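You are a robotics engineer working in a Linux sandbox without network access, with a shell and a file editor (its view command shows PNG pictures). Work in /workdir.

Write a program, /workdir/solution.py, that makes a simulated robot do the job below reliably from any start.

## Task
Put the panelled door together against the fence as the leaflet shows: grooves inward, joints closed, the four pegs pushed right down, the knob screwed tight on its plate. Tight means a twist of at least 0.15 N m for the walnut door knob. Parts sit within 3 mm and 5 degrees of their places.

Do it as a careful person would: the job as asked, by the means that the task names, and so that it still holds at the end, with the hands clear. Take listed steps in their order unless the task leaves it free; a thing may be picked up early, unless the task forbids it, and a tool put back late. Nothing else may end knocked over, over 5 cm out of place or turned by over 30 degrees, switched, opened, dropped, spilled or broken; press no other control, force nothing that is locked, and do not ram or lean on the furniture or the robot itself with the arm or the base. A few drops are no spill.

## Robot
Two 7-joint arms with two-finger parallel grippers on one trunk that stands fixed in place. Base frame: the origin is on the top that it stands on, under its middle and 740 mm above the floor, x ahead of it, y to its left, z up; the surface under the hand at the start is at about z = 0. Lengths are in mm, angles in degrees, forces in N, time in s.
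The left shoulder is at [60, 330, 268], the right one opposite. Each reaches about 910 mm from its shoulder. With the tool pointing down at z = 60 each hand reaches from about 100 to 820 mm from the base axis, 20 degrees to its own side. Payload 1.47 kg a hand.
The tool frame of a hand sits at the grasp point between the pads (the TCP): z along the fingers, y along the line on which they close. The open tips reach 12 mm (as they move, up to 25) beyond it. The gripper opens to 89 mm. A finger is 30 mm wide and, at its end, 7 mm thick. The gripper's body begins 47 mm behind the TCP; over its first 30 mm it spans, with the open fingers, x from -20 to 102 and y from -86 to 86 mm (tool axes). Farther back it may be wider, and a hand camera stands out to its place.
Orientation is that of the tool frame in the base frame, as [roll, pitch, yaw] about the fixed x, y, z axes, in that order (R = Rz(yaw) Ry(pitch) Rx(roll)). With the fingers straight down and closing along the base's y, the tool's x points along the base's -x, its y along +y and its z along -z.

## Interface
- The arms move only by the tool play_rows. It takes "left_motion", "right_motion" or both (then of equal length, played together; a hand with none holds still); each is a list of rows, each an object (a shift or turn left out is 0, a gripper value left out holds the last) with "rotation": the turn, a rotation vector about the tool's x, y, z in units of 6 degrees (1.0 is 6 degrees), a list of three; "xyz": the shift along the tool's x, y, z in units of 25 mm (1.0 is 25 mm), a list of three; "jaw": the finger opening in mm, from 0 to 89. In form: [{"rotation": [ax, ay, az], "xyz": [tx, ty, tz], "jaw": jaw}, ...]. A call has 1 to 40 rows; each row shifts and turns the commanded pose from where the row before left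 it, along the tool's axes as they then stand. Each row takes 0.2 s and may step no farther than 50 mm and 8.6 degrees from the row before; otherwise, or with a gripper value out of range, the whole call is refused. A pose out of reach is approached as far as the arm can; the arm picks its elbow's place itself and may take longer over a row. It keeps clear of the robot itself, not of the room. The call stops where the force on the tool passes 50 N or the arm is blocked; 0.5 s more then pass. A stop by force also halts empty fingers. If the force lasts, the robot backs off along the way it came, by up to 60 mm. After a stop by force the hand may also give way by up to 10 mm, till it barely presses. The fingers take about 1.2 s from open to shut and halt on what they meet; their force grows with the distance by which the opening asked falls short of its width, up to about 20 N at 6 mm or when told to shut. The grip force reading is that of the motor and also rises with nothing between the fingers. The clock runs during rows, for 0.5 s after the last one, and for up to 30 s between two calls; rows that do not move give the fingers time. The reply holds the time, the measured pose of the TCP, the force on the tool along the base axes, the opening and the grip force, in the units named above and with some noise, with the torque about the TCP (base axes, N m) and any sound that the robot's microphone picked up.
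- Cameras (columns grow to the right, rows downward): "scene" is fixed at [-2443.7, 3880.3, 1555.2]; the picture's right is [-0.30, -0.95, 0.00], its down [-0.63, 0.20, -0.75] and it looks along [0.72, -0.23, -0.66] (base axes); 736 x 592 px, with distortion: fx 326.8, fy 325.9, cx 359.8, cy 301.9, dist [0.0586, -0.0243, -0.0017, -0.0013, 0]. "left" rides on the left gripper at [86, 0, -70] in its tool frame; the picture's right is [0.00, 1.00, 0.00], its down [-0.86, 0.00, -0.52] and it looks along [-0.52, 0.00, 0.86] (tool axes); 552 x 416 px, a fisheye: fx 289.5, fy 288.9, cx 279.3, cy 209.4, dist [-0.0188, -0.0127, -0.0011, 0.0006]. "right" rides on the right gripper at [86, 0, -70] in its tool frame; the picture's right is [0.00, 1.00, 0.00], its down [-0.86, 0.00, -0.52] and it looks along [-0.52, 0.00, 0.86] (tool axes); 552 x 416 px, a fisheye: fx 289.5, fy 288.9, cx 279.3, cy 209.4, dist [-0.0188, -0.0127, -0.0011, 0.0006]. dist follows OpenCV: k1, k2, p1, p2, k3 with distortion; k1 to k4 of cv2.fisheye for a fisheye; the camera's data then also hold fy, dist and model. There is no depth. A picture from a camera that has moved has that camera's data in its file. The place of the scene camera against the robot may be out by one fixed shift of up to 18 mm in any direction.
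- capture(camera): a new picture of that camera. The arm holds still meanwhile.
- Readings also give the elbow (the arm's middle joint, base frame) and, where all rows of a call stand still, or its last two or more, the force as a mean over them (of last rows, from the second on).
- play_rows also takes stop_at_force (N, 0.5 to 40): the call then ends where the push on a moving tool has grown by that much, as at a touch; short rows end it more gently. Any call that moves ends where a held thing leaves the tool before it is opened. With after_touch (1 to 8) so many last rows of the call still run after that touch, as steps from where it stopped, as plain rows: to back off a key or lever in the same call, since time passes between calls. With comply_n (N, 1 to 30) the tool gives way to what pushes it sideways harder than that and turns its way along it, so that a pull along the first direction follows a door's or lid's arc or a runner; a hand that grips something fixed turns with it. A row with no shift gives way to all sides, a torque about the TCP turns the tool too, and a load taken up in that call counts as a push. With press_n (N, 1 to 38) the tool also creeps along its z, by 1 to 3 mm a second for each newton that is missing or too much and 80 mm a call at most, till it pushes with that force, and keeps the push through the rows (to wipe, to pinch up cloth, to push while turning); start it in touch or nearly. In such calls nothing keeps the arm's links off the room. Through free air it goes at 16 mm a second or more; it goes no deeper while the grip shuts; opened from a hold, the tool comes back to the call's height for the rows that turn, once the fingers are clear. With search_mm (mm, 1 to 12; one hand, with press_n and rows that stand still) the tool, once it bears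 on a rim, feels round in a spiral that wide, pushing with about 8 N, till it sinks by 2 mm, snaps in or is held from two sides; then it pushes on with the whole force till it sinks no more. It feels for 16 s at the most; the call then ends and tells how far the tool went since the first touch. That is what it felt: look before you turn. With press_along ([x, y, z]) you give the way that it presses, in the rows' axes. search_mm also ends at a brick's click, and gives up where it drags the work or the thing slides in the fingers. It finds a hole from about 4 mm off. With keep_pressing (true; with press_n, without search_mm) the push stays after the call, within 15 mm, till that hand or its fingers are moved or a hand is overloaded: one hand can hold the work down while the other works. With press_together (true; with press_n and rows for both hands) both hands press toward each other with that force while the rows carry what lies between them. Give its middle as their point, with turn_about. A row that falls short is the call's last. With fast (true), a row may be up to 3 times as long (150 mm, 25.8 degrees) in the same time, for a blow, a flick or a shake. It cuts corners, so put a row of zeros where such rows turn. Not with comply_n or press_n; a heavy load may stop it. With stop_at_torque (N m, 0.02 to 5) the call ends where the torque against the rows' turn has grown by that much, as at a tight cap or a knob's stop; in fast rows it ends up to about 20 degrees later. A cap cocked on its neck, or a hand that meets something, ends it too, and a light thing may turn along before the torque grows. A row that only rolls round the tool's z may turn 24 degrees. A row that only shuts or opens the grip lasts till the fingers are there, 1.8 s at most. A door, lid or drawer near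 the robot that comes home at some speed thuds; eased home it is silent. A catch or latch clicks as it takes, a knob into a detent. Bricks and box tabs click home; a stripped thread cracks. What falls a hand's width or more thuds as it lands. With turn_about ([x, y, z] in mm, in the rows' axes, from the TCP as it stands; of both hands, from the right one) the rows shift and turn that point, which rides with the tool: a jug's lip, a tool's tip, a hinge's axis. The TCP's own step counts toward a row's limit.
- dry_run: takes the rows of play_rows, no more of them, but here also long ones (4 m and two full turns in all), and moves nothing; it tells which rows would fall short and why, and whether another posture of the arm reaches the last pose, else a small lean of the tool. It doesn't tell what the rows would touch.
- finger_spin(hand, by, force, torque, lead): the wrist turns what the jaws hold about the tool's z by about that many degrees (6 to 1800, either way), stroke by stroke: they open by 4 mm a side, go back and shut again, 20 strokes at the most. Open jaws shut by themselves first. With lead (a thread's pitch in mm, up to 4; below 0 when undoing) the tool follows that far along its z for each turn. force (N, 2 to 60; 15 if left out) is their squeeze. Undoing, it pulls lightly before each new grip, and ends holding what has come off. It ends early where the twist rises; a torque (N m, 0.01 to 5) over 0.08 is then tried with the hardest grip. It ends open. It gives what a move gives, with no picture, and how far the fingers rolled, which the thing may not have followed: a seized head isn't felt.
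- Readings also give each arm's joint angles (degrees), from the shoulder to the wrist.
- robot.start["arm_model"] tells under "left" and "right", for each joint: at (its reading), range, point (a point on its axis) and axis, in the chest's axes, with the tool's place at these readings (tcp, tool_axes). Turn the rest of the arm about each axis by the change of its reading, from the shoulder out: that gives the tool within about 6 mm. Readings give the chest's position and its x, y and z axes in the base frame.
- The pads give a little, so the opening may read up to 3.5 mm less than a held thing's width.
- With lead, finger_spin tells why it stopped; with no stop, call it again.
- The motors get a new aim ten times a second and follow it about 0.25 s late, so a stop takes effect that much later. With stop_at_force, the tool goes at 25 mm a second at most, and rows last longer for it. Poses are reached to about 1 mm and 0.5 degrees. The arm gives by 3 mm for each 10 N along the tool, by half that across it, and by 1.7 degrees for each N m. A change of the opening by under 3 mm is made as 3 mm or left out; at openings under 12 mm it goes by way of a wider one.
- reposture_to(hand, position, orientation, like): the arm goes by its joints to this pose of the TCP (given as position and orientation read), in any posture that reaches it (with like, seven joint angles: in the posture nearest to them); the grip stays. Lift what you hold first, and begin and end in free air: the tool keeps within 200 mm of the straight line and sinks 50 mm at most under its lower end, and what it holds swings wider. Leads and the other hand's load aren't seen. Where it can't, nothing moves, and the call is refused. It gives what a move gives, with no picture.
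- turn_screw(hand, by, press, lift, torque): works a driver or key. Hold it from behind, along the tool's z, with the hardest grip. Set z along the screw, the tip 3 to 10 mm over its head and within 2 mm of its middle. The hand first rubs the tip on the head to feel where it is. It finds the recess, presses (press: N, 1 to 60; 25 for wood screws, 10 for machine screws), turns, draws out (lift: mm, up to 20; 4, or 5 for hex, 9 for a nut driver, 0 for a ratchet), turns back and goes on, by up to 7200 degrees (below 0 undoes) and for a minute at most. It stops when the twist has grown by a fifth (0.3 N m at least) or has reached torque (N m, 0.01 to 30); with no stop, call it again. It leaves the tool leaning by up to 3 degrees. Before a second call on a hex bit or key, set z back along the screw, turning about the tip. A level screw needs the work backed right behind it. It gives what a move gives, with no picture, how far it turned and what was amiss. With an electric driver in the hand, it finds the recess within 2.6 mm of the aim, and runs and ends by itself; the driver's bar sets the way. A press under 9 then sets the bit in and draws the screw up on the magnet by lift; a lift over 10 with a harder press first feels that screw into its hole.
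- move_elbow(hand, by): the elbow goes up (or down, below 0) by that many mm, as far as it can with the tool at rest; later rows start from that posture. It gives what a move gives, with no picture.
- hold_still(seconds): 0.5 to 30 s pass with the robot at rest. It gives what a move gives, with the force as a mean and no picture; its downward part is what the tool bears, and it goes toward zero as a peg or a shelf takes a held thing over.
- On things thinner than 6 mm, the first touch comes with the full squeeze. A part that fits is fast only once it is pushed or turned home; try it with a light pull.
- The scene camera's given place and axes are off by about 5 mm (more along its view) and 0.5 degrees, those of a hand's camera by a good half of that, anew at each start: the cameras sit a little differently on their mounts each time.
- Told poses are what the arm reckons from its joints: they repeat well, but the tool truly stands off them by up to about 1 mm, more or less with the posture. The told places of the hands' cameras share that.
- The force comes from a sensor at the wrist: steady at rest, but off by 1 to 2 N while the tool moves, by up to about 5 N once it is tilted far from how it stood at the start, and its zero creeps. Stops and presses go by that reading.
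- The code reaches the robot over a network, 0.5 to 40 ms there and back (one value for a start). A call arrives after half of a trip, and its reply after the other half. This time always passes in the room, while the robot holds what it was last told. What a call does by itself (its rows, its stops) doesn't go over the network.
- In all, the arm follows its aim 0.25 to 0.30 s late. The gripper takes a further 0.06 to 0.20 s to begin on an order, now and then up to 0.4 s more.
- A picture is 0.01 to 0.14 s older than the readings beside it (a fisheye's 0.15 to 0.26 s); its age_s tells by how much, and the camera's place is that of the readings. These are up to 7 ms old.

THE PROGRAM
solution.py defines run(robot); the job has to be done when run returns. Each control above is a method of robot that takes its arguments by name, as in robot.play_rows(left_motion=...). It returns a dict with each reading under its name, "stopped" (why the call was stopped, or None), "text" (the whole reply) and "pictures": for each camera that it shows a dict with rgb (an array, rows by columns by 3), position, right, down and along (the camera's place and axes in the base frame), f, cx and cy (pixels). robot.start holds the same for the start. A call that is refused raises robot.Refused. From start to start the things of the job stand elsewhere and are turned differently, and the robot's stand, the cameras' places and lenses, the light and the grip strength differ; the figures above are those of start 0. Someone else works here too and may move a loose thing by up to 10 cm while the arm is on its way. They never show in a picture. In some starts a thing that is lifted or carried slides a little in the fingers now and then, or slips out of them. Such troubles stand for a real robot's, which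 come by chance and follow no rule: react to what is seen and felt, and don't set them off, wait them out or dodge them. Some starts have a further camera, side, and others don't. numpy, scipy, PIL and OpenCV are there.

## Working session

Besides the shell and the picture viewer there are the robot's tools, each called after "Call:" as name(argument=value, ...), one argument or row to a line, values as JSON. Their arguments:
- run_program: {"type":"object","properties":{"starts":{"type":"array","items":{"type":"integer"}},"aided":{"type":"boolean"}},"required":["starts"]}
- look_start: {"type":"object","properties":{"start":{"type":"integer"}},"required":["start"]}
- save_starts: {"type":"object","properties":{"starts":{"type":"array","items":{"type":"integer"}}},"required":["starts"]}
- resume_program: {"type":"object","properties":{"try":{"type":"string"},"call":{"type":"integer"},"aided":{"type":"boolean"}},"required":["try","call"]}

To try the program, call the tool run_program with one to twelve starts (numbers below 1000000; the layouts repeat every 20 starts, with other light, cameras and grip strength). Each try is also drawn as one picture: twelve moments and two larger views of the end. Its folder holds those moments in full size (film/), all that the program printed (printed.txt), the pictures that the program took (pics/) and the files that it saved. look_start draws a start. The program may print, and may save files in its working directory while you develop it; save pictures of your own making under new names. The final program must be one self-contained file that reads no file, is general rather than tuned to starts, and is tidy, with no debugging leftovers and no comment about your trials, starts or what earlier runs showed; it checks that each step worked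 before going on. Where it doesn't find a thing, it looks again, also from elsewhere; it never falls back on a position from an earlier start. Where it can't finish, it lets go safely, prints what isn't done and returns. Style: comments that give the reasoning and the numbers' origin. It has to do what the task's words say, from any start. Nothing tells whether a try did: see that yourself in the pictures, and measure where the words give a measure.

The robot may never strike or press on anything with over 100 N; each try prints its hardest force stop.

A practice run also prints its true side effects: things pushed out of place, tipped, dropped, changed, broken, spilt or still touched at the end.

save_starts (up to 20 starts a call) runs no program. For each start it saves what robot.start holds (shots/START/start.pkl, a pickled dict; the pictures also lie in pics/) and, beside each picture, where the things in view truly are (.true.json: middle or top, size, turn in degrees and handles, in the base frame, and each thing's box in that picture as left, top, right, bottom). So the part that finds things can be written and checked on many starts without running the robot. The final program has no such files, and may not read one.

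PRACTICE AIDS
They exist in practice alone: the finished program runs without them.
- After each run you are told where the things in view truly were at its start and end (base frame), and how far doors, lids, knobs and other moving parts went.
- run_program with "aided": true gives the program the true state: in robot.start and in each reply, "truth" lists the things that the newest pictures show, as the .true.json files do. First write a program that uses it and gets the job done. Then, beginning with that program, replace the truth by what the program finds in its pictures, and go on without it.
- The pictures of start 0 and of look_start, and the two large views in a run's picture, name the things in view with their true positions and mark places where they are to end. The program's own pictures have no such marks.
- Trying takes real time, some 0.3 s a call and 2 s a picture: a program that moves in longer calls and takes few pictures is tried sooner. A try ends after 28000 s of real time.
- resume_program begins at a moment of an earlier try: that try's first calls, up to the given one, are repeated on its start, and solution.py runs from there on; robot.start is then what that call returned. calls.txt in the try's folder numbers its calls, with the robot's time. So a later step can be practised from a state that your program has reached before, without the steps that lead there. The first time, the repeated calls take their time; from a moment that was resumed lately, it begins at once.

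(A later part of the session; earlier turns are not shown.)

Call:
run_program(
  starts=[190,191,192,193,194,195,196,197,198,204,206,209],
)

```text
start 190: the program ran to its end; ended at 1014 s after 462 calls; force stops 0; side effects: none; picture: runs/056_start190/film.png
truly, at the start (base frame, mm): hinge stile middle [426.0, 130.0, 9.0], turned -2.0 degrees; knob stile middle [375.0, 190.0, 14.0], turned -1.0 degrees; end rail middle [300.0, 35.0, 9.0], turned -19.0 degrees; narrow rail middle [416.0, -200.0, 9.0], turned 89.0 degrees; end rail middle [180.0, 217.0, 9.0], turned -76.0 degrees; narrow rail middle [368.0, -84.0, 9.0], turned -163.0 degrees; maple panel middle [305.0, -258.0, 9.0], turned -149.0 degrees; maple panel middle [321.0, -376.0, 9.0], turned -8.0 degrees; maple panel middle [198.0, -552.0, 9.0], turned -28.0 degrees; walnut peg middle [458.0, 287.0, 23.0], turned -90.0 degrees; walnut peg middle [502.0, 287.0, 23.0], turned -90.0 degrees; walnut peg middle [458.0, 243.0, 23.0], turned -90.0 degrees; walnut peg middle [502.0, 243.0, 23.0], turned -90.0 degrees; brass knob plate middle [425.0, -510.0, 12.0], turned -90.0 degrees; walnut door knob middle [439.0, -361.0, 14.0], turned -1.0 degrees; door leaflet middle [641.0, -153.0, 133.0], turned -88.0 degrees
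truly, at the end (base frame, mm): hinge stile middle [472.0, -110.0, 9.0], turned 90.0 degrees; knob stile middle [328.0, -110.0, 14.0], turned -90.0 degrees; end rail middle [400.0, 3.0, 9.0], turned -180.0 degrees; narrow rail middle [400.0, -146.0, 9.0], turned -180.0 degrees; end rail middle [400.0, -223.0, 9.0], turned 0.0 degrees; narrow rail middle [400.0, -74.0, 9.0], turned 0.0 degrees; maple panel middle [400.0, -38.0, 9.0], turned -180.0 degrees; maple panel middle [400.0, -109.0, 9.0], turned 0.0 degrees; maple panel middle [400.0, -181.0, 9.0], turned 0.0 degrees; walnut peg middle [468.0, 3.0, 19.0], turned -135.0 degrees; walnut peg middle [332.0, 3.0, 19.0], turned -105.0 degrees; walnut peg middle [468.0, -223.0, 19.0], turned -134.0 degrees; walnut peg middle [332.0, -223.0, 19.0], turned -74.0 degrees; brass knob plate middle [326.0, -110.0, 20.0], turned -90.0 degrees; walnut door knob middle [325.0, -110.0, 36.0], turned 172.0 degrees; door leaflet middle [641.0, -153.0, 133.0], turned -88.0 degrees
Looking again: the plate is not where it was.
The door is together.

start 191: the program ran to its end; ended at 1228 s after 554 calls; force stops 0; side effects: none; picture: runs/056_start191/film.png
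truly, at the start (base frame, mm): hinge stile middle [157.0, 80.0, 9.0], turned -100.0 degrees; knob stile middle [481.0, 178.0, 14.0], turned -9.0 degrees; end rail middle [253.0, 395.0, 9.0], turned -173.0 degrees; narrow rail middle [380.0, -249.0, 9.0], turned -5.0 degrees; end rail middle [615.0, 312.0, 9.0], turned 50.0 degrees; narrow rail middle [371.0, -75.0, 9.0], turned 62.0 degrees; maple panel middle [222.0, -246.0, 9.0], turned -35.0 degrees; maple panel middle [239.0, -408.0, 9.0], turned 13.0 degrees; maple panel middle [247.0, -535.0, 9.0], turned -5.0 degrees; walnut peg middle [458.0, 287.0, 23.0], turned -90.0 degrees; walnut peg middle [502.0, 287.0, 23.0], turned -90.0 degrees; walnut peg middle [458.0, 243.0, 23.0], turned -90.0 degrees; walnut peg middle [502.0, 243.0, 23.0], turned -90.0 degrees; brass knob plate middle [425.0, -510.0, 12.0], turned -90.0 degrees; walnut door knob middle [525.0, -447.0, 14.0], turned -22.0 degrees; door leaflet middle [632.0, -116.0, 133.0], turned -89.0 degrees
truly, at the end (base frame, mm): hinge stile middle [472.0, -110.0, 9.0], turned 90.0 degrees; knob stile middle [328.0, -110.0, 14.0], turned -90.0 degrees; end rail middle [400.0, -223.0, 9.0], turned 0.0 degrees; narrow rail middle [400.0, -144.0, 9.0], turned 180.0 degrees; end rail middle [400.0, 3.0, 9.0], turned 180.0 degrees; narrow rail middle [400.0, -73.0, 9.0], turned 0.0 degrees; maple panel middle [400.0, -38.0, 9.0], turned 0.0 degrees; maple panel middle [400.0, -180.0, 9.0], turned 0.0 degrees; maple panel middle [400.0, -109.0, 9.0], turned 0.0 degrees; walnut peg middle [468.0, 3.0, 19.0], turned -105.0 degrees; walnut peg middle [332.0, 4.0, 19.0], turned -135.0 degrees; walnut peg middle [468.0, -223.0, 19.0], turned -135.0 degrees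; walnut peg middle [332.0, -223.0, 19.0], turned -75.0 degrees; brass knob plate middle [326.0, -110.0, 20.0], turned -90.0 degrees; walnut door knob middle [325.0, -110.0, 36.0], turned 169.0 degrees
Looking again: the narrow rail has slipped out.
Looking again: the peg has slipped out.
The door is together.

start 192: the program ran to its end; ended at 1226 s after 566 calls; force stops 0; side effects: none; picture: runs/056_start192/film.png
truly, at the start (base frame, mm): hinge stile middle [273.0, -167.0, 9.0], turned -156.0 degrees; knob stile middle [268.0, -4.0, 14.0], turned -15.0 degrees; end rail middle [641.0, 131.0, 9.0], turned -64.0 degrees; narrow rail middle [293.0, -356.0, 9.0], turned -38.0 degrees; end rail middle [349.0, 314.0, 9.0], turned -16.0 degrees; narrow rail middle [559.0, -536.0, 9.0], turned 29.0 degrees; maple panel middle [182.0, -361.0, 9.0], turned 100.0 degrees; maple panel middle [176.0, -531.0, 9.0], turned -16.0 degrees; maple panel middle [284.0, -638.0, 9.0], turned 12.0 degrees; walnut peg middle [458.0, 187.0, 23.0], turned -90.0 degrees; walnut peg middle [502.0, 187.0, 23.0], turned -90.0 degrees; walnut peg middle [458.0, 143.0, 23.0], turned -90.0 degrees; walnut peg middle [502.0, 143.0, 23.0], turned -90.0 degrees; brass knob plate middle [425.0, -610.0, 12.0], turned -90.0 degrees; walnut door knob middle [490.0, -442.0, 14.0], turned -76.0 degrees; door leaflet middle [635.0, -202.0, 133.0], turned -90.0 degrees
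truly, at the end (base frame, mm): hinge stile middle [472.0, -211.0, 9.0], turned 90.0 degrees; knob stile middle [328.0, -211.0, 14.0], turned -90.0 degrees; end rail middle [400.0, -98.0, 9.0], turned 180.0 degrees; narrow rail middle [400.0, -174.0, 9.0], turned 0.0 degrees; end rail middle [400.0, -323.0, 9.0], turned 0.0 degrees; narrow rail middle [400.0, -245.0, 9.0], turned 0.0 degrees; maple panel middle [400.0, -281.0, 9.0], turned -180.0 degrees; maple panel middle [400.0, -139.0, 9.0], turned 0.0 degrees; maple panel middle [400.0, -210.0, 9.0], turned 0.0 degrees; walnut peg middle [468.0, -323.0, 19.0], turned -135.0 degrees; walnut peg middle [332.0, -323.0, 19.0], turned -75.0 degrees; walnut peg middle [468.0, -97.0, 19.0], turned -75.0 degrees; walnut peg middle [332.0, -97.0, 19.0], turned -105.0 degrees; brass knob plate middle [325.0, -211.0, 20.0], turned -80.0 degrees; walnut door knob middle [325.0, -211.0, 36.0], turned 145.0 degrees; door leaflet middle [635.0, -202.0, 133.0], turned -90.0 degrees
Looking again: the peg has slipped out.
Looking again: the peg (lying) is not in the fingers.
The door is together.

start 193: the program ran to its end; ended at 984 s after 440 calls; force stops 0; side effects: none; picture: runs/056_start193/film.png
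truly, at the start (base frame, mm): hinge stile middle [295.0, -41.0, 9.0], turned -18.0 degrees; knob stile middle [592.0, 392.0, 14.0], turned 168.0 degrees; end rail middle [278.0, 111.0, 9.0], turned 162.0 degrees; narrow rail middle [582.0, -397.0, 9.0], turned 98.0 degrees; end rail middle [323.0, 365.0, 9.0], turned -25.0 degrees; narrow rail middle [402.0, -240.0, 9.0], turned 102.0 degrees; maple panel middle [278.0, -183.0, 9.0], turned -68.0 degrees; maple panel middle [192.0, -362.0, 9.0], turned 65.0 degrees; maple panel middle [197.0, -512.0, 9.0], turned -140.0 degrees; walnut peg middle [458.0, 287.0, 23.0], turned -90.0 degrees; walnut peg middle [502.0, 287.0, 23.0], turned -90.0 degrees; walnut peg middle [458.0, 243.0, 23.0], turned -90.0 degrees; walnut peg middle [502.0, 243.0, 23.0], turned -90.0 degrees; brass knob plate middle [425.0, -510.0, 12.0], turned -90.0 degrees; walnut door knob middle [456.0, -454.0, 14.0], turned -170.0 degrees; door leaflet middle [635.0, -69.0, 133.0], turned -91.0 degrees
truly, at the end (base frame, mm): hinge stile middle [472.0, -110.0, 9.0], turned 90.0 degrees; knob stile middle [328.0, -111.0, 14.0], turned -90.0 degrees; end rail middle [400.0, 3.0, 9.0], turned -180.0 degrees; narrow rail middle [400.0, -146.0, 9.0], turned 180.0 degrees; end rail middle [400.0, -223.0, 9.0], turned 0.0 degrees; narrow rail middle [400.0, -74.0, 9.0], turned 0.0 degrees; maple panel middle [400.0, -39.0, 9.0], turned 0.0 degrees; maple panel middle [400.0, -181.0, 9.0], turned 180.0 degrees; maple panel middle [400.0, -110.0, 9.0], turned -180.0 degrees; walnut peg middle [468.0, 4.0, 19.0], turned -120.0 degrees; walnut peg middle [332.0, 2.0, 19.0], turned -75.0 degrees; walnut peg middle [468.0, -223.0, 19.0], turned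 -105.0 degrees; walnut peg middle [332.0, -224.0, 19.0], turned -75.0 degrees; brass knob plate middle [326.0, -111.0, 20.0], turned -91.0 degrees; walnut door knob middle [325.0, -111.0, 36.0], turned 31.0 degrees; door leaflet middle [635.0, -69.0, 133.0], turned -91.0 degrees
The door is together.

start 194: the program ran to its end; ended at 1162 s after 533 calls; force stops 0; side effects: none; picture: runs/056_start194/film.png
truly, at the start (base frame, mm): hinge stile middle [406.0, 0.0, 9.0], turned -1.0 degrees; knob stile middle [425.0, 62.0, 14.0], turned 3.0 degrees; end rail middle [287.0, -108.0, 9.0], turned -45.0 degrees; narrow rail middle [433.0, -112.0, 9.0], turned -96.0 degrees; end rail middle [317.0, 229.0, 9.0], turned -12.0 degrees; narrow rail middle [344.0, -304.0, 9.0], turned -149.0 degrees; maple panel middle [223.0, -280.0, 9.0], turned 88.0 degrees; maple panel middle [174.0, -442.0, 9.0], turned -28.0 degrees; maple panel middle [300.0, -578.0, 9.0], turned 113.0 degrees; walnut peg middle [458.0, 187.0, 23.0], turned -90.0 degrees; walnut peg middle [502.0, 187.0, 23.0], turned -90.0 degrees; walnut peg middle [458.0, 143.0, 23.0], turned -90.0 degrees; walnut peg middle [502.0, 143.0, 23.0], turned -90.0 degrees; brass knob plate middle [425.0, -610.0, 12.0], turned -90.0 degrees; walnut door knob middle [426.0, -410.0, 14.0], turned -42.0 degrees; door leaflet middle [634.0, -257.0, 133.0], turned -88.0 degrees
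truly, at the end (base frame, mm): hinge stile middle [472.0, -210.0, 9.0], turned 90.0 degrees; knob stile middle [328.0, -211.0, 14.0], turned -90.0 degrees; end rail middle [400.0, -98.0, 9.0], turned 180.0 degrees; narrow rail middle [400.0, -246.0, 9.0], turned 180.0 degrees; end rail middle [400.0, -323.0, 9.0], turned 0.0 degrees; narrow rail middle [400.0, -175.0, 9.0], turned -180.0 degrees; maple panel middle [400.0, -139.0, 9.0], turned -180.0 degrees; maple panel middle [400.0, -282.0, 9.0], turned 0.0 degrees; maple panel middle [400.0, -211.0, 9.0], turned 180.0 degrees; walnut peg middle [468.0, -323.0, 19.0], turned -105.0 degrees; walnut peg middle [332.0, -324.0, 19.0], turned 106.0 degrees; walnut peg middle [468.0, -97.0, 19.0], turned -75.0 degrees; walnut peg middle [332.0, -98.0, 19.0], turned -75.0 degrees; brass knob plate middle [326.0, -211.0, 20.0], turned -89.0 degrees; walnut door knob middle [325.0, -211.0, 36.0], turned 136.0 degrees; narrow plane iron middle [350.0, 550.0, 17.0], turned -90.0 degrees
Looking again: the fingers came down on something at the narrow rail.
Looking again: the peg has slipped out.
The door is together.

start 195: the program ran to its end; ended at 1020 s after 456 calls; force stops 0; side effects: none; picture: runs/056_start195/film.png
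truly, at the start (base frame, mm): hinge stile middle [198.0, -29.0, 9.0], turned -2.0 degrees; knob stile middle [242.0, 164.0, 14.0], turned -11.0 degrees; end rail middle [310.0, 289.0, 9.0], turned -33.0 degrees; narrow rail middle [357.0, -170.0, 9.0], turned 146.0 degrees; end rail middle [580.0, 219.0, 9.0], turned -159.0 degrees; narrow rail middle [389.0, -339.0, 9.0], turned -89.0 degrees; maple panel middle [158.0, -155.0, 9.0], turned 76.0 degrees; maple panel middle [200.0, -312.0, 9.0], turned 115.0 degrees; maple panel middle [249.0, -424.0, 9.0], turned -3.0 degrees; walnut peg middle [408.0, 337.0, 23.0], turned -90.0 degrees; walnut peg middle [452.0, 337.0, 23.0], turned -90.0 degrees; walnut peg middle [408.0, 293.0, 23.0], turned -90.0 degrees; walnut peg middle [452.0, 293.0, 23.0], turned -90.0 degrees; brass knob plate middle [375.0, -460.0, 12.0], turned -90.0 degrees; walnut door knob middle [297.0, -331.0, 14.0], turned 38.0 degrees; door leaflet middle [595.0, -58.0, 133.0], turned -90.0 degrees
truly, at the end (base frame, mm): hinge stile middle [422.0, -61.0, 9.0], turned 90.0 degrees; knob stile middle [278.0, -61.0, 14.0], turned -90.0 degrees; end rail middle [350.0, 52.0, 9.0], turned -180.0 degrees; narrow rail middle [350.0, -24.0, 9.0], turned -179.0 degrees; end rail middle [350.0, -173.0, 9.0], turned 0.0 degrees; narrow rail middle [350.0, -96.0, 9.0], turned 0.0 degrees; maple panel middle [350.0, 11.0, 9.0], turned -179.0 degrees; maple panel middle [350.0, -131.0, 9.0], turned -180.0 degrees; maple panel middle [350.0, -60.0, 9.0], turned 1.0 degrees; walnut peg middle [418.0, 52.0, 19.0], turned -105.0 degrees; walnut peg middle [282.0, -173.0, 19.0], turned -105.0 degrees; walnut peg middle [418.0, -174.0, 19.0], turned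 -165.0 degrees; walnut peg middle [282.0, 53.0, 19.0], turned -105.0 degrees; brass knob plate middle [275.0, -61.0, 20.0], turned -60.0 degrees; walnut door knob middle [275.0, -61.0, 36.0], turned -158.0 degrees; door leaflet middle [595.0, -58.0, 133.0], turned -90.0 degrees
The door is together.

start 196: the program ran to its end; ended at 970 s after 428 calls; force stops 0; side effects: none; picture: runs/056_start196/film.png
truly, at the start (base frame, mm): hinge stile middle [337.0, 20.0, 9.0], turned 8.0 degrees; knob stile middle [256.0, 255.0, 14.0], turned -171.0 degrees; end rail middle [640.0, 113.0, 9.0], turned 35.0 degrees; narrow rail middle [415.0, -423.0, 9.0], turned 165.0 degrees; end rail middle [375.0, -136.0, 9.0], turned -15.0 degrees; narrow rail middle [376.0, -269.0, 9.0], turned 64.0 degrees; maple panel middle [202.0, -303.0, 9.0], turned 175.0 degrees; maple panel middle [261.0, -456.0, 9.0], turned 21.0 degrees; maple panel middle [309.0, -633.0, 9.0], turned -119.0 degrees; walnut peg middle [458.0, 187.0, 23.0], turned -90.0 degrees; walnut peg middle [502.0, 187.0, 23.0], turned -90.0 degrees; walnut peg middle [458.0, 143.0, 23.0], turned -90.0 degrees; walnut peg middle [502.0, 143.0, 23.0], turned -90.0 degrees; brass knob plate middle [425.0, -610.0, 12.0], turned -90.0 degrees; walnut door knob middle [511.0, -421.0, 14.0], turned 165.0 degrees; door leaflet middle [641.0, -216.0, 133.0], turned -90.0 degrees
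truly, at the end (base frame, mm): hinge stile middle [472.0, -210.0, 9.0], turned 90.0 degrees; knob stile middle [328.0, -210.0, 14.0], turned -90.0 degrees; end rail middle [400.0, -97.0, 9.0], turned -180.0 degrees; narrow rail middle [400.0, -175.0, 9.0], turned -180.0 degrees; end rail middle [400.0, -323.0, 9.0], turned 0.0 degrees; narrow rail middle [400.0, -246.0, 9.0], turned 0.0 degrees; maple panel middle [400.0, -138.0, 9.0], turned -180.0 degrees; maple panel middle [400.0, -210.0, 9.0], turned 0.0 degrees; maple panel middle [400.0, -281.0, 9.0], turned 0.0 degrees; walnut peg middle [468.0, -323.0, 19.0], turned -136.0 degrees; walnut peg middle [332.0, -323.0, 19.0], turned -76.0 degrees; walnut peg middle [468.0, -97.0, 19.0], turned -75.0 degrees; walnut peg middle [332.0, -97.0, 19.0], turned -75.0 degrees; brass knob plate middle [326.0, -210.0, 20.0], turned -90.0 degrees; walnut door knob middle [325.0, -210.0, 36.0], turned -2.0 degrees; door leaflet middle [641.0, -216.0, 133.0], turned -90.0 degrees
The door is together.

start 197: the program ran to its end; ended at 1591 s after 768 calls; force stops 0; side effects: none; picture: runs/056_start197/film.png
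truly, at the start (base frame, mm): hinge stile middle [234.0, -12.0, 9.0], turned 4.0 degrees; knob stile middle [406.0, 75.0, 14.0], turned 1.0 degrees; end rail middle [257.0, -214.0, 9.0], turned 35.0 degrees; narrow rail middle [218.0, -96.0, 9.0], turned 169.0 degrees; end rail middle [268.0, 268.0, 9.0], turned -28.0 degrees; narrow rail middle [372.0, -716.0, 9.0], turned 153.0 degrees; maple panel middle [253.0, -333.0, 9.0], turned 15.0 degrees; maple panel middle [212.0, -476.0, 9.0], turned -164.0 degrees; maple panel middle [97.0, -648.0, 9.0], turned 32.0 degrees; walnut peg middle [358.0, 187.0, 23.0], turned -90.0 degrees; walnut peg middle [402.0, 187.0, 23.0], turned -90.0 degrees; walnut peg middle [358.0, 143.0, 23.0], turned -90.0 degrees; walnut peg middle [402.0, 143.0, 23.0], turned -90.0 degrees; brass knob plate middle [325.0, -610.0, 12.0], turned -90.0 degrees; walnut door knob middle [322.0, -485.0, 14.0], turned 33.0 degrees; door leaflet middle [537.0, -241.0, 133.0], turned -90.0 degrees
truly, at the end (base frame, mm): hinge stile middle [372.0, -211.0, 9.0], turned 90.0 degrees; knob stile middle [228.0, -210.0, 14.0], turned -90.0 degrees; end rail middle [300.0, -97.0, 9.0], turned -180.0 degrees; narrow rail middle [300.0, -173.0, 9.0], turned 0.0 degrees; end rail middle [300.0, -323.0, 9.0], turned 0.0 degrees; narrow rail middle [300.0, -244.0, 9.0], turned 180.0 degrees; maple panel middle [300.0, -138.0, 9.0], turned 180.0 degrees; maple panel middle [300.0, -280.0, 9.0], turned 180.0 degrees; maple panel middle [300.0, -209.0, 9.0], turned 0.0 degrees; walnut peg middle [232.0, -323.0, 19.0], turned -105.0 degrees; walnut peg middle [232.0, -97.0, 19.0], turned -105.0 degrees; walnut peg middle [368.0, -323.0, 19.0], turned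 -105.0 degrees; walnut peg middle [368.0, -97.0, 19.0], turned -135.0 degrees; brass knob plate middle [225.0, -211.0, 20.0], turned -90.0 degrees; walnut door knob middle [225.0, -210.0, 36.0], turned -165.0 degrees; door leaflet middle [537.0, -241.0, 133.0], turned -90.0 degrees
Looking again: the hinge stile has slipped out.
Looking again: the narrow rail has slipped out.
Looking again: something is in the way of the narrow rail.
Looking again: the knob stile has slipped out.
Looking again: the peg has slipped out.
The door is together.

start 198: the program ran to its end; ended at 1120 s after 504 calls; force stops 0; side effects: none; picture: runs/056_start198/film.png
truly, at the start (base frame, mm): hinge stile middle [137.0, -161.0, 9.0], turned -157.0 degrees; knob stile middle [183.0, 95.0, 14.0], turned 69.0 degrees; end rail middle [351.0, -10.0, 9.0], turned 78.0 degrees; narrow rail middle [366.0, -196.0, 9.0], turned -87.0 degrees; end rail middle [227.0, 299.0, 9.0], turned -179.0 degrees; narrow rail middle [475.0, -331.0, 9.0], turned 176.0 degrees; maple panel middle [246.0, -292.0, 9.0], turned -2.0 degrees; maple panel middle [255.0, -370.0, 9.0], turned 0.0 degrees; maple panel middle [258.0, -479.0, 9.0], turned -161.0 degrees; walnut peg middle [408.0, 337.0, 23.0], turned -90.0 degrees; walnut peg middle [452.0, 337.0, 23.0], turned -90.0 degrees; walnut peg middle [408.0, 293.0, 23.0], turned -90.0 degrees; walnut peg middle [452.0, 293.0, 23.0], turned -90.0 degrees; brass knob plate middle [375.0, -460.0, 12.0], turned -90.0 degrees; walnut door knob middle [418.0, -390.0, 14.0], turned 155.0 degrees; door leaflet middle [578.0, -38.0, 133.0], turned -88.0 degrees
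truly, at the end (base frame, mm): hinge stile middle [422.0, -60.0, 9.0], turned 90.0 degrees; knob stile middle [278.0, -60.0, 14.0], turned -90.0 degrees; end rail middle [350.0, 53.0, 9.0], turned 180.0 degrees; narrow rail middle [350.0, -23.0, 9.0], turned 180.0 degrees; end rail middle [350.0, -173.0, 9.0], turned 0.0 degrees; narrow rail middle [350.0, -94.0, 9.0], turned 180.0 degrees; maple panel middle [350.0, 12.0, 9.0], turned 0.0 degrees; maple panel middle [350.0, -59.0, 9.0], turned 0.0 degrees; maple panel middle [350.0, -130.0, 9.0], turned 180.0 degrees; walnut peg middle [418.0, 54.0, 19.0], turned -105.0 degrees; walnut peg middle [282.0, -173.0, 19.0], turned -75.0 degrees; walnut peg middle [418.0, -172.0, 19.0], turned -15.0 degrees; walnut peg middle [282.0, 53.0, 19.0], turned -105.0 degrees; brass knob plate middle [276.0, -60.0, 20.0], turned -60.0 degrees; walnut door knob middle [275.0, -60.0, 36.0], turned -26.0 degrees; door leaflet middle [578.0, -38.0, 133.0], turned -88.0 degrees
Looking again: the peg has slipped out.
The door is together.

start 204: the program ran to its end; ended at 1109 s after 497 calls; force stops 0; side effects: none; picture: runs/056_start204/film.png
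truly, at the start (base frame, mm): hinge stile middle [302.0, -23.0, 9.0], turned 1.0 degrees; knob stile middle [470.0, 70.0, 14.0], turned 2.0 degrees; end rail middle [261.0, 165.0, 9.0], turned 53.0 degrees; narrow rail middle [399.0, -137.0, 9.0], turned -45.0 degrees; end rail middle [661.0, 208.0, 9.0], turned -125.0 degrees; narrow rail middle [622.0, -520.0, 9.0], turned 101.0 degrees; maple panel middle [262.0, -340.0, 9.0], turned 83.0 degrees; maple panel middle [208.0, -493.0, 9.0], turned 16.0 degrees; maple panel middle [342.0, -688.0, 9.0], turned 70.0 degrees; walnut peg middle [458.0, 187.0, 23.0], turned -90.0 degrees; walnut peg middle [502.0, 187.0, 23.0], turned -90.0 degrees; walnut peg middle [458.0, 143.0, 23.0], turned -90.0 degrees; walnut peg middle [502.0, 143.0, 23.0], turned -90.0 degrees; brass knob plate middle [425.0, -610.0, 12.0], turned -90.0 degrees; walnut door knob middle [370.0, -344.0, 14.0], turned 165.0 degrees; door leaflet middle [641.0, -221.0, 133.0], turned -91.0 degrees
truly, at the end (base frame, mm): hinge stile middle [472.0, -211.0, 9.0], turned 90.0 degrees; knob stile middle [328.0, -211.0, 14.0], turned -90.0 degrees; end rail middle [400.0, -98.0, 9.0], turned 180.0 degrees; narrow rail middle [400.0, -245.0, 9.0], turned 180.0 degrees; end rail middle [400.0, -323.0, 9.0], turned 0.0 degrees; narrow rail middle [400.0, -174.0, 9.0], turned 180.0 degrees; maple panel middle [400.0, -139.0, 9.0], turned -180.0 degrees; maple panel middle [400.0, -210.0, 9.0], turned 0.0 degrees; maple panel middle [400.0, -281.0, 9.0], turned -1.0 degrees; walnut peg middle [468.0, -323.0, 19.0], turned -105.0 degrees; walnut peg middle [332.0, -323.0, 19.0], turned -105.0 degrees; walnut peg middle [468.0, -98.0, 19.0], turned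 -91.0 degrees; walnut peg middle [332.0, -97.0, 19.0], turned -105.0 degrees; brass knob plate middle [325.0, -211.0, 20.0], turned -89.0 degrees; walnut door knob middle [325.0, -211.0, 36.0], turned -25.0 degrees; narrow plane iron middle [350.0, 550.0, 17.0], turned -90.0 degrees
The door is together.

start 206: the program ran to its end; ended at 1173 s after 555 calls; force stops 0; side effects: none; picture: runs/056_start206/film.png
truly, at the start (base frame, mm): hinge stile middle [213.0, -86.0, 9.0], turned -5.0 degrees; knob stile middle [385.0, 124.0, 14.0], turned -1.0 degrees; end rail middle [278.0, 201.0, 9.0], turned 6.0 degrees; narrow rail middle [317.0, -177.0, 9.0], turned -20.0 degrees; end rail middle [392.0, 358.0, 9.0], turned 51.0 degrees; narrow rail middle [426.0, -299.0, 9.0], turned 78.0 degrees; maple panel middle [187.0, -293.0, 9.0], turned 0.0 degrees; maple panel middle [405.0, -469.0, 9.0], turned 2.0 degrees; maple panel middle [331.0, -673.0, 9.0], turned -74.0 degrees; walnut peg middle [458.0, 237.0, 23.0], turned -90.0 degrees; walnut peg middle [502.0, 237.0, 23.0], turned -90.0 degrees; walnut peg middle [458.0, 193.0, 23.0], turned -90.0 degrees; walnut peg middle [502.0, 193.0, 23.0], turned -90.0 degrees; brass knob plate middle [425.0, -560.0, 12.0], turned -90.0 degrees; walnut door knob middle [265.0, -361.0, 14.0], turned 167.0 degrees; door leaflet middle [628.0, -138.0, 133.0], turned -93.0 degrees
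truly, at the end (base frame, mm): hinge stile middle [472.0, -160.0, 9.0], turned 90.0 degrees; knob stile middle [328.0, -160.0, 14.0], turned -90.0 degrees; end rail middle [400.0, -47.0, 9.0], turned -180.0 degrees; narrow rail middle [400.0, -195.0, 9.0], turned 0.0 degrees; end rail middle [400.0, -273.0, 9.0], turned 0.0 degrees; narrow rail middle [400.0, -124.0, 9.0], turned 0.0 degrees; maple panel middle [400.0, -88.0, 9.0], turned 0.0 degrees; maple panel middle [400.0, -159.0, 9.0], turned 0.0 degrees; maple panel middle [400.0, -231.0, 9.0], turned 0.0 degrees; walnut peg middle [468.0, -47.0, 19.0], turned -79.0 degrees; walnut peg middle [332.0, -272.0, 19.0], turned -75.0 degrees; walnut peg middle [468.0, -273.0, 19.0], turned -105.0 degrees; walnut peg middle [332.0, -47.0, 19.0], turned -75.0 degrees; brass knob plate middle [326.0, -160.0, 20.0], turned -90.0 degrees; walnut door knob middle [325.0, -160.0, 36.0], turned -8.0 degrees; door leaflet middle [628.0, -138.0, 133.0], turned -93.0 degrees
Looking again: the narrow rail has slipped out.
Looking again: the narrow rail has slipped out.
Looking again: the panel has slipped out.
The door is together.

start 209: the program ran to its end; ended at 1111 s after 513 calls; force stops 0; side effects: none; picture: runs/056_start209/film.png
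truly, at the start (base frame, mm): hinge stile middle [185.0, 125.0, 9.0], turned -10.0 degrees; knob stile middle [155.0, 237.0, 14.0], turned -177.0 degrees; end rail middle [215.0, -27.0, 9.0], turned 152.0 degrees; narrow rail middle [370.0, -444.0, 9.0], turned 97.0 degrees; end rail middle [265.0, 339.0, 9.0], turned 30.0 degrees; narrow rail middle [263.0, -153.0, 9.0], turned 160.0 degrees; maple panel middle [248.0, -347.0, 9.0], turned -178.0 degrees; maple panel middle [193.0, -458.0, 9.0], turned 9.0 degrees; maple panel middle [216.0, -639.0, 9.0], turned -45.0 degrees; walnut peg middle [408.0, 237.0, 23.0], turned -90.0 degrees; walnut peg middle [452.0, 237.0, 23.0], turned -90.0 degrees; walnut peg middle [408.0, 193.0, 23.0], turned -90.0 degrees; walnut peg middle [452.0, 193.0, 23.0], turned -90.0 degrees; brass knob plate middle [375.0, -560.0, 12.0], turned -90.0 degrees; walnut door knob middle [425.0, -362.0, 14.0], turned -25.0 degrees; door leaflet middle [587.0, -203.0, 133.0], turned -90.0 degrees
truly, at the end (base frame, mm): hinge stile middle [422.0, -160.0, 9.0], turned 90.0 degrees; knob stile middle [278.0, -161.0, 14.0], turned -90.0 degrees; end rail middle [350.0, -48.0, 9.0], turned 180.0 degrees; narrow rail middle [350.0, -125.0, 9.0], turned 180.0 degrees; end rail middle [350.0, -273.0, 9.0], turned 0.0 degrees; narrow rail middle [350.0, -196.0, 9.0], turned 0.0 degrees; maple panel middle [350.0, -90.0, 9.0], turned 180.0 degrees; maple panel middle [350.0, -232.0, 9.0], turned 0.0 degrees; maple panel middle [350.0, -161.0, 9.0], turned 0.0 degrees; walnut peg middle [418.0, -47.0, 19.0], turned -105.0 degrees; walnut peg middle [282.0, -274.0, 19.0], turned -105.0 degrees; walnut peg middle [418.0, -273.0, 19.0], turned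 -135.0 degrees; walnut peg middle [282.0, -48.0, 19.0], turned -75.0 degrees; brass knob plate middle [276.0, -161.0, 20.0], turned -89.0 degrees; walnut door knob middle [275.0, -161.0, 36.0], turned 143.0 degrees; door leaflet middle [587.0, -203.0, 133.0], turned -90.0 degrees
Looking again: the peg has slipped out.
The door is together.
```

View /workdir/runs/056_start197/film.png

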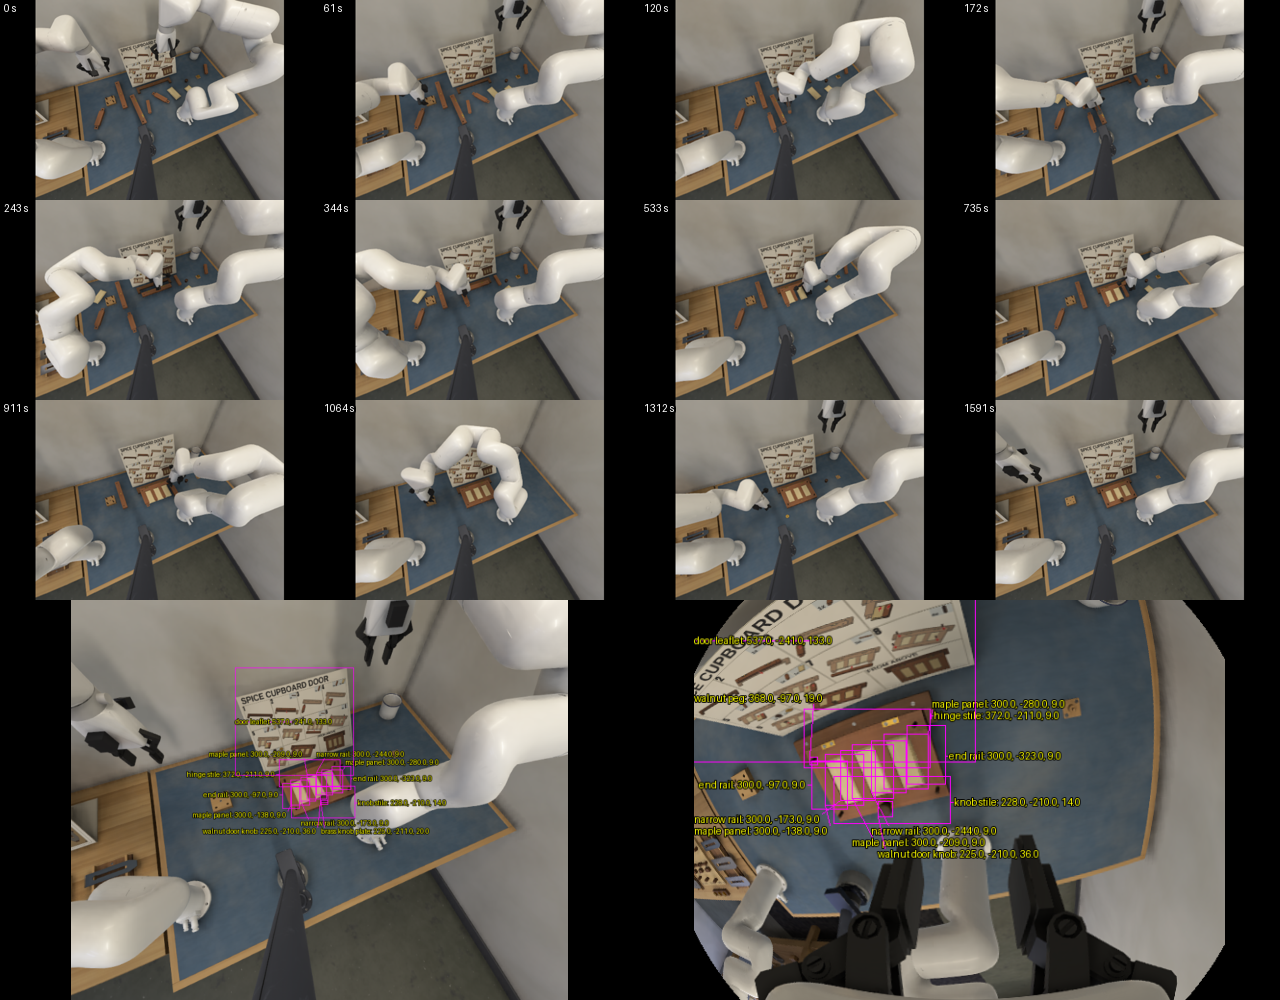

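```bash
cd /workdir; cmp solution.py runs/056_start197/solution.py && echo same; grep -nE "open\(|pickle|truth|TODO|debug" solution.py; grep -n "^import\|^from" solution.py; python3 - <<'E'
import glob,os,cv2,numpy as np
ims=[]
for r in sorted(glob.glob('runs/056_start*')):
    f=max(glob.glob(r+'/pics/*.png'),key=lambda f:int(os.path.basename(f).split('_')[0]))
    im=cv2.resize(cv2.imread(f),None,fx=.72,fy=.72,interpolation=cv2.INTER_AREA); cv2.putText(im,r[-3:],(5,20),0,.7,(0,255,255),2); ims.append(im)
cv2.imwrite('v/a.png',np.vstack([np.hstack(ims[i:i+4]) for i in range(0,12,4)]))
E
cat runs/056_start*/printed.txt | sort | uniq -c
```

```text
same
12:import contextlib
13:import functools
14:import itertools
15:import math
16:from collections import Counter, namedtuple
18:import cv2
19:import numpy as np
20:from scipy.spatial.transform import Rotation
      1 Looking again: something is in the way of the narrow rail.
      1 Looking again: the fingers came down on something at the narrow rail.
      1 Looking again: the hinge stile has slipped out.
      1 Looking again: the knob stile has slipped out.
      4 Looking again: the narrow rail has slipped out.
      1 Looking again: the panel has slipped out.
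      1 Looking again: the peg (lying) is not in the fingers.
      6 Looking again: the peg has slipped out.
      1 Looking again: the plate is not where it was.
     12 The door is together.
```

View /workdir/v/a.png

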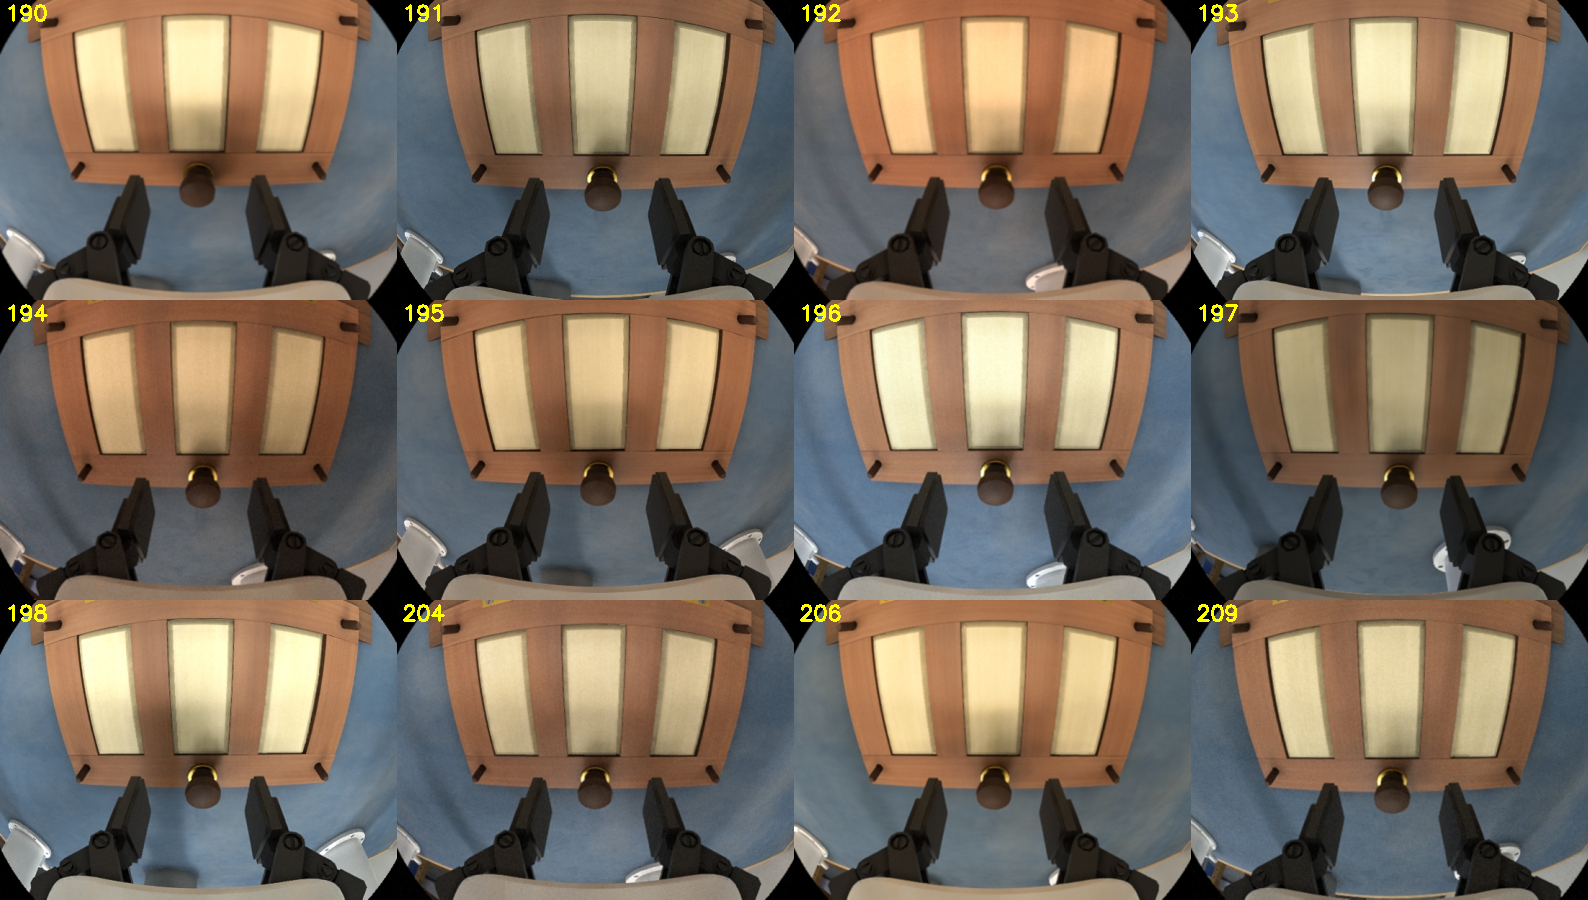

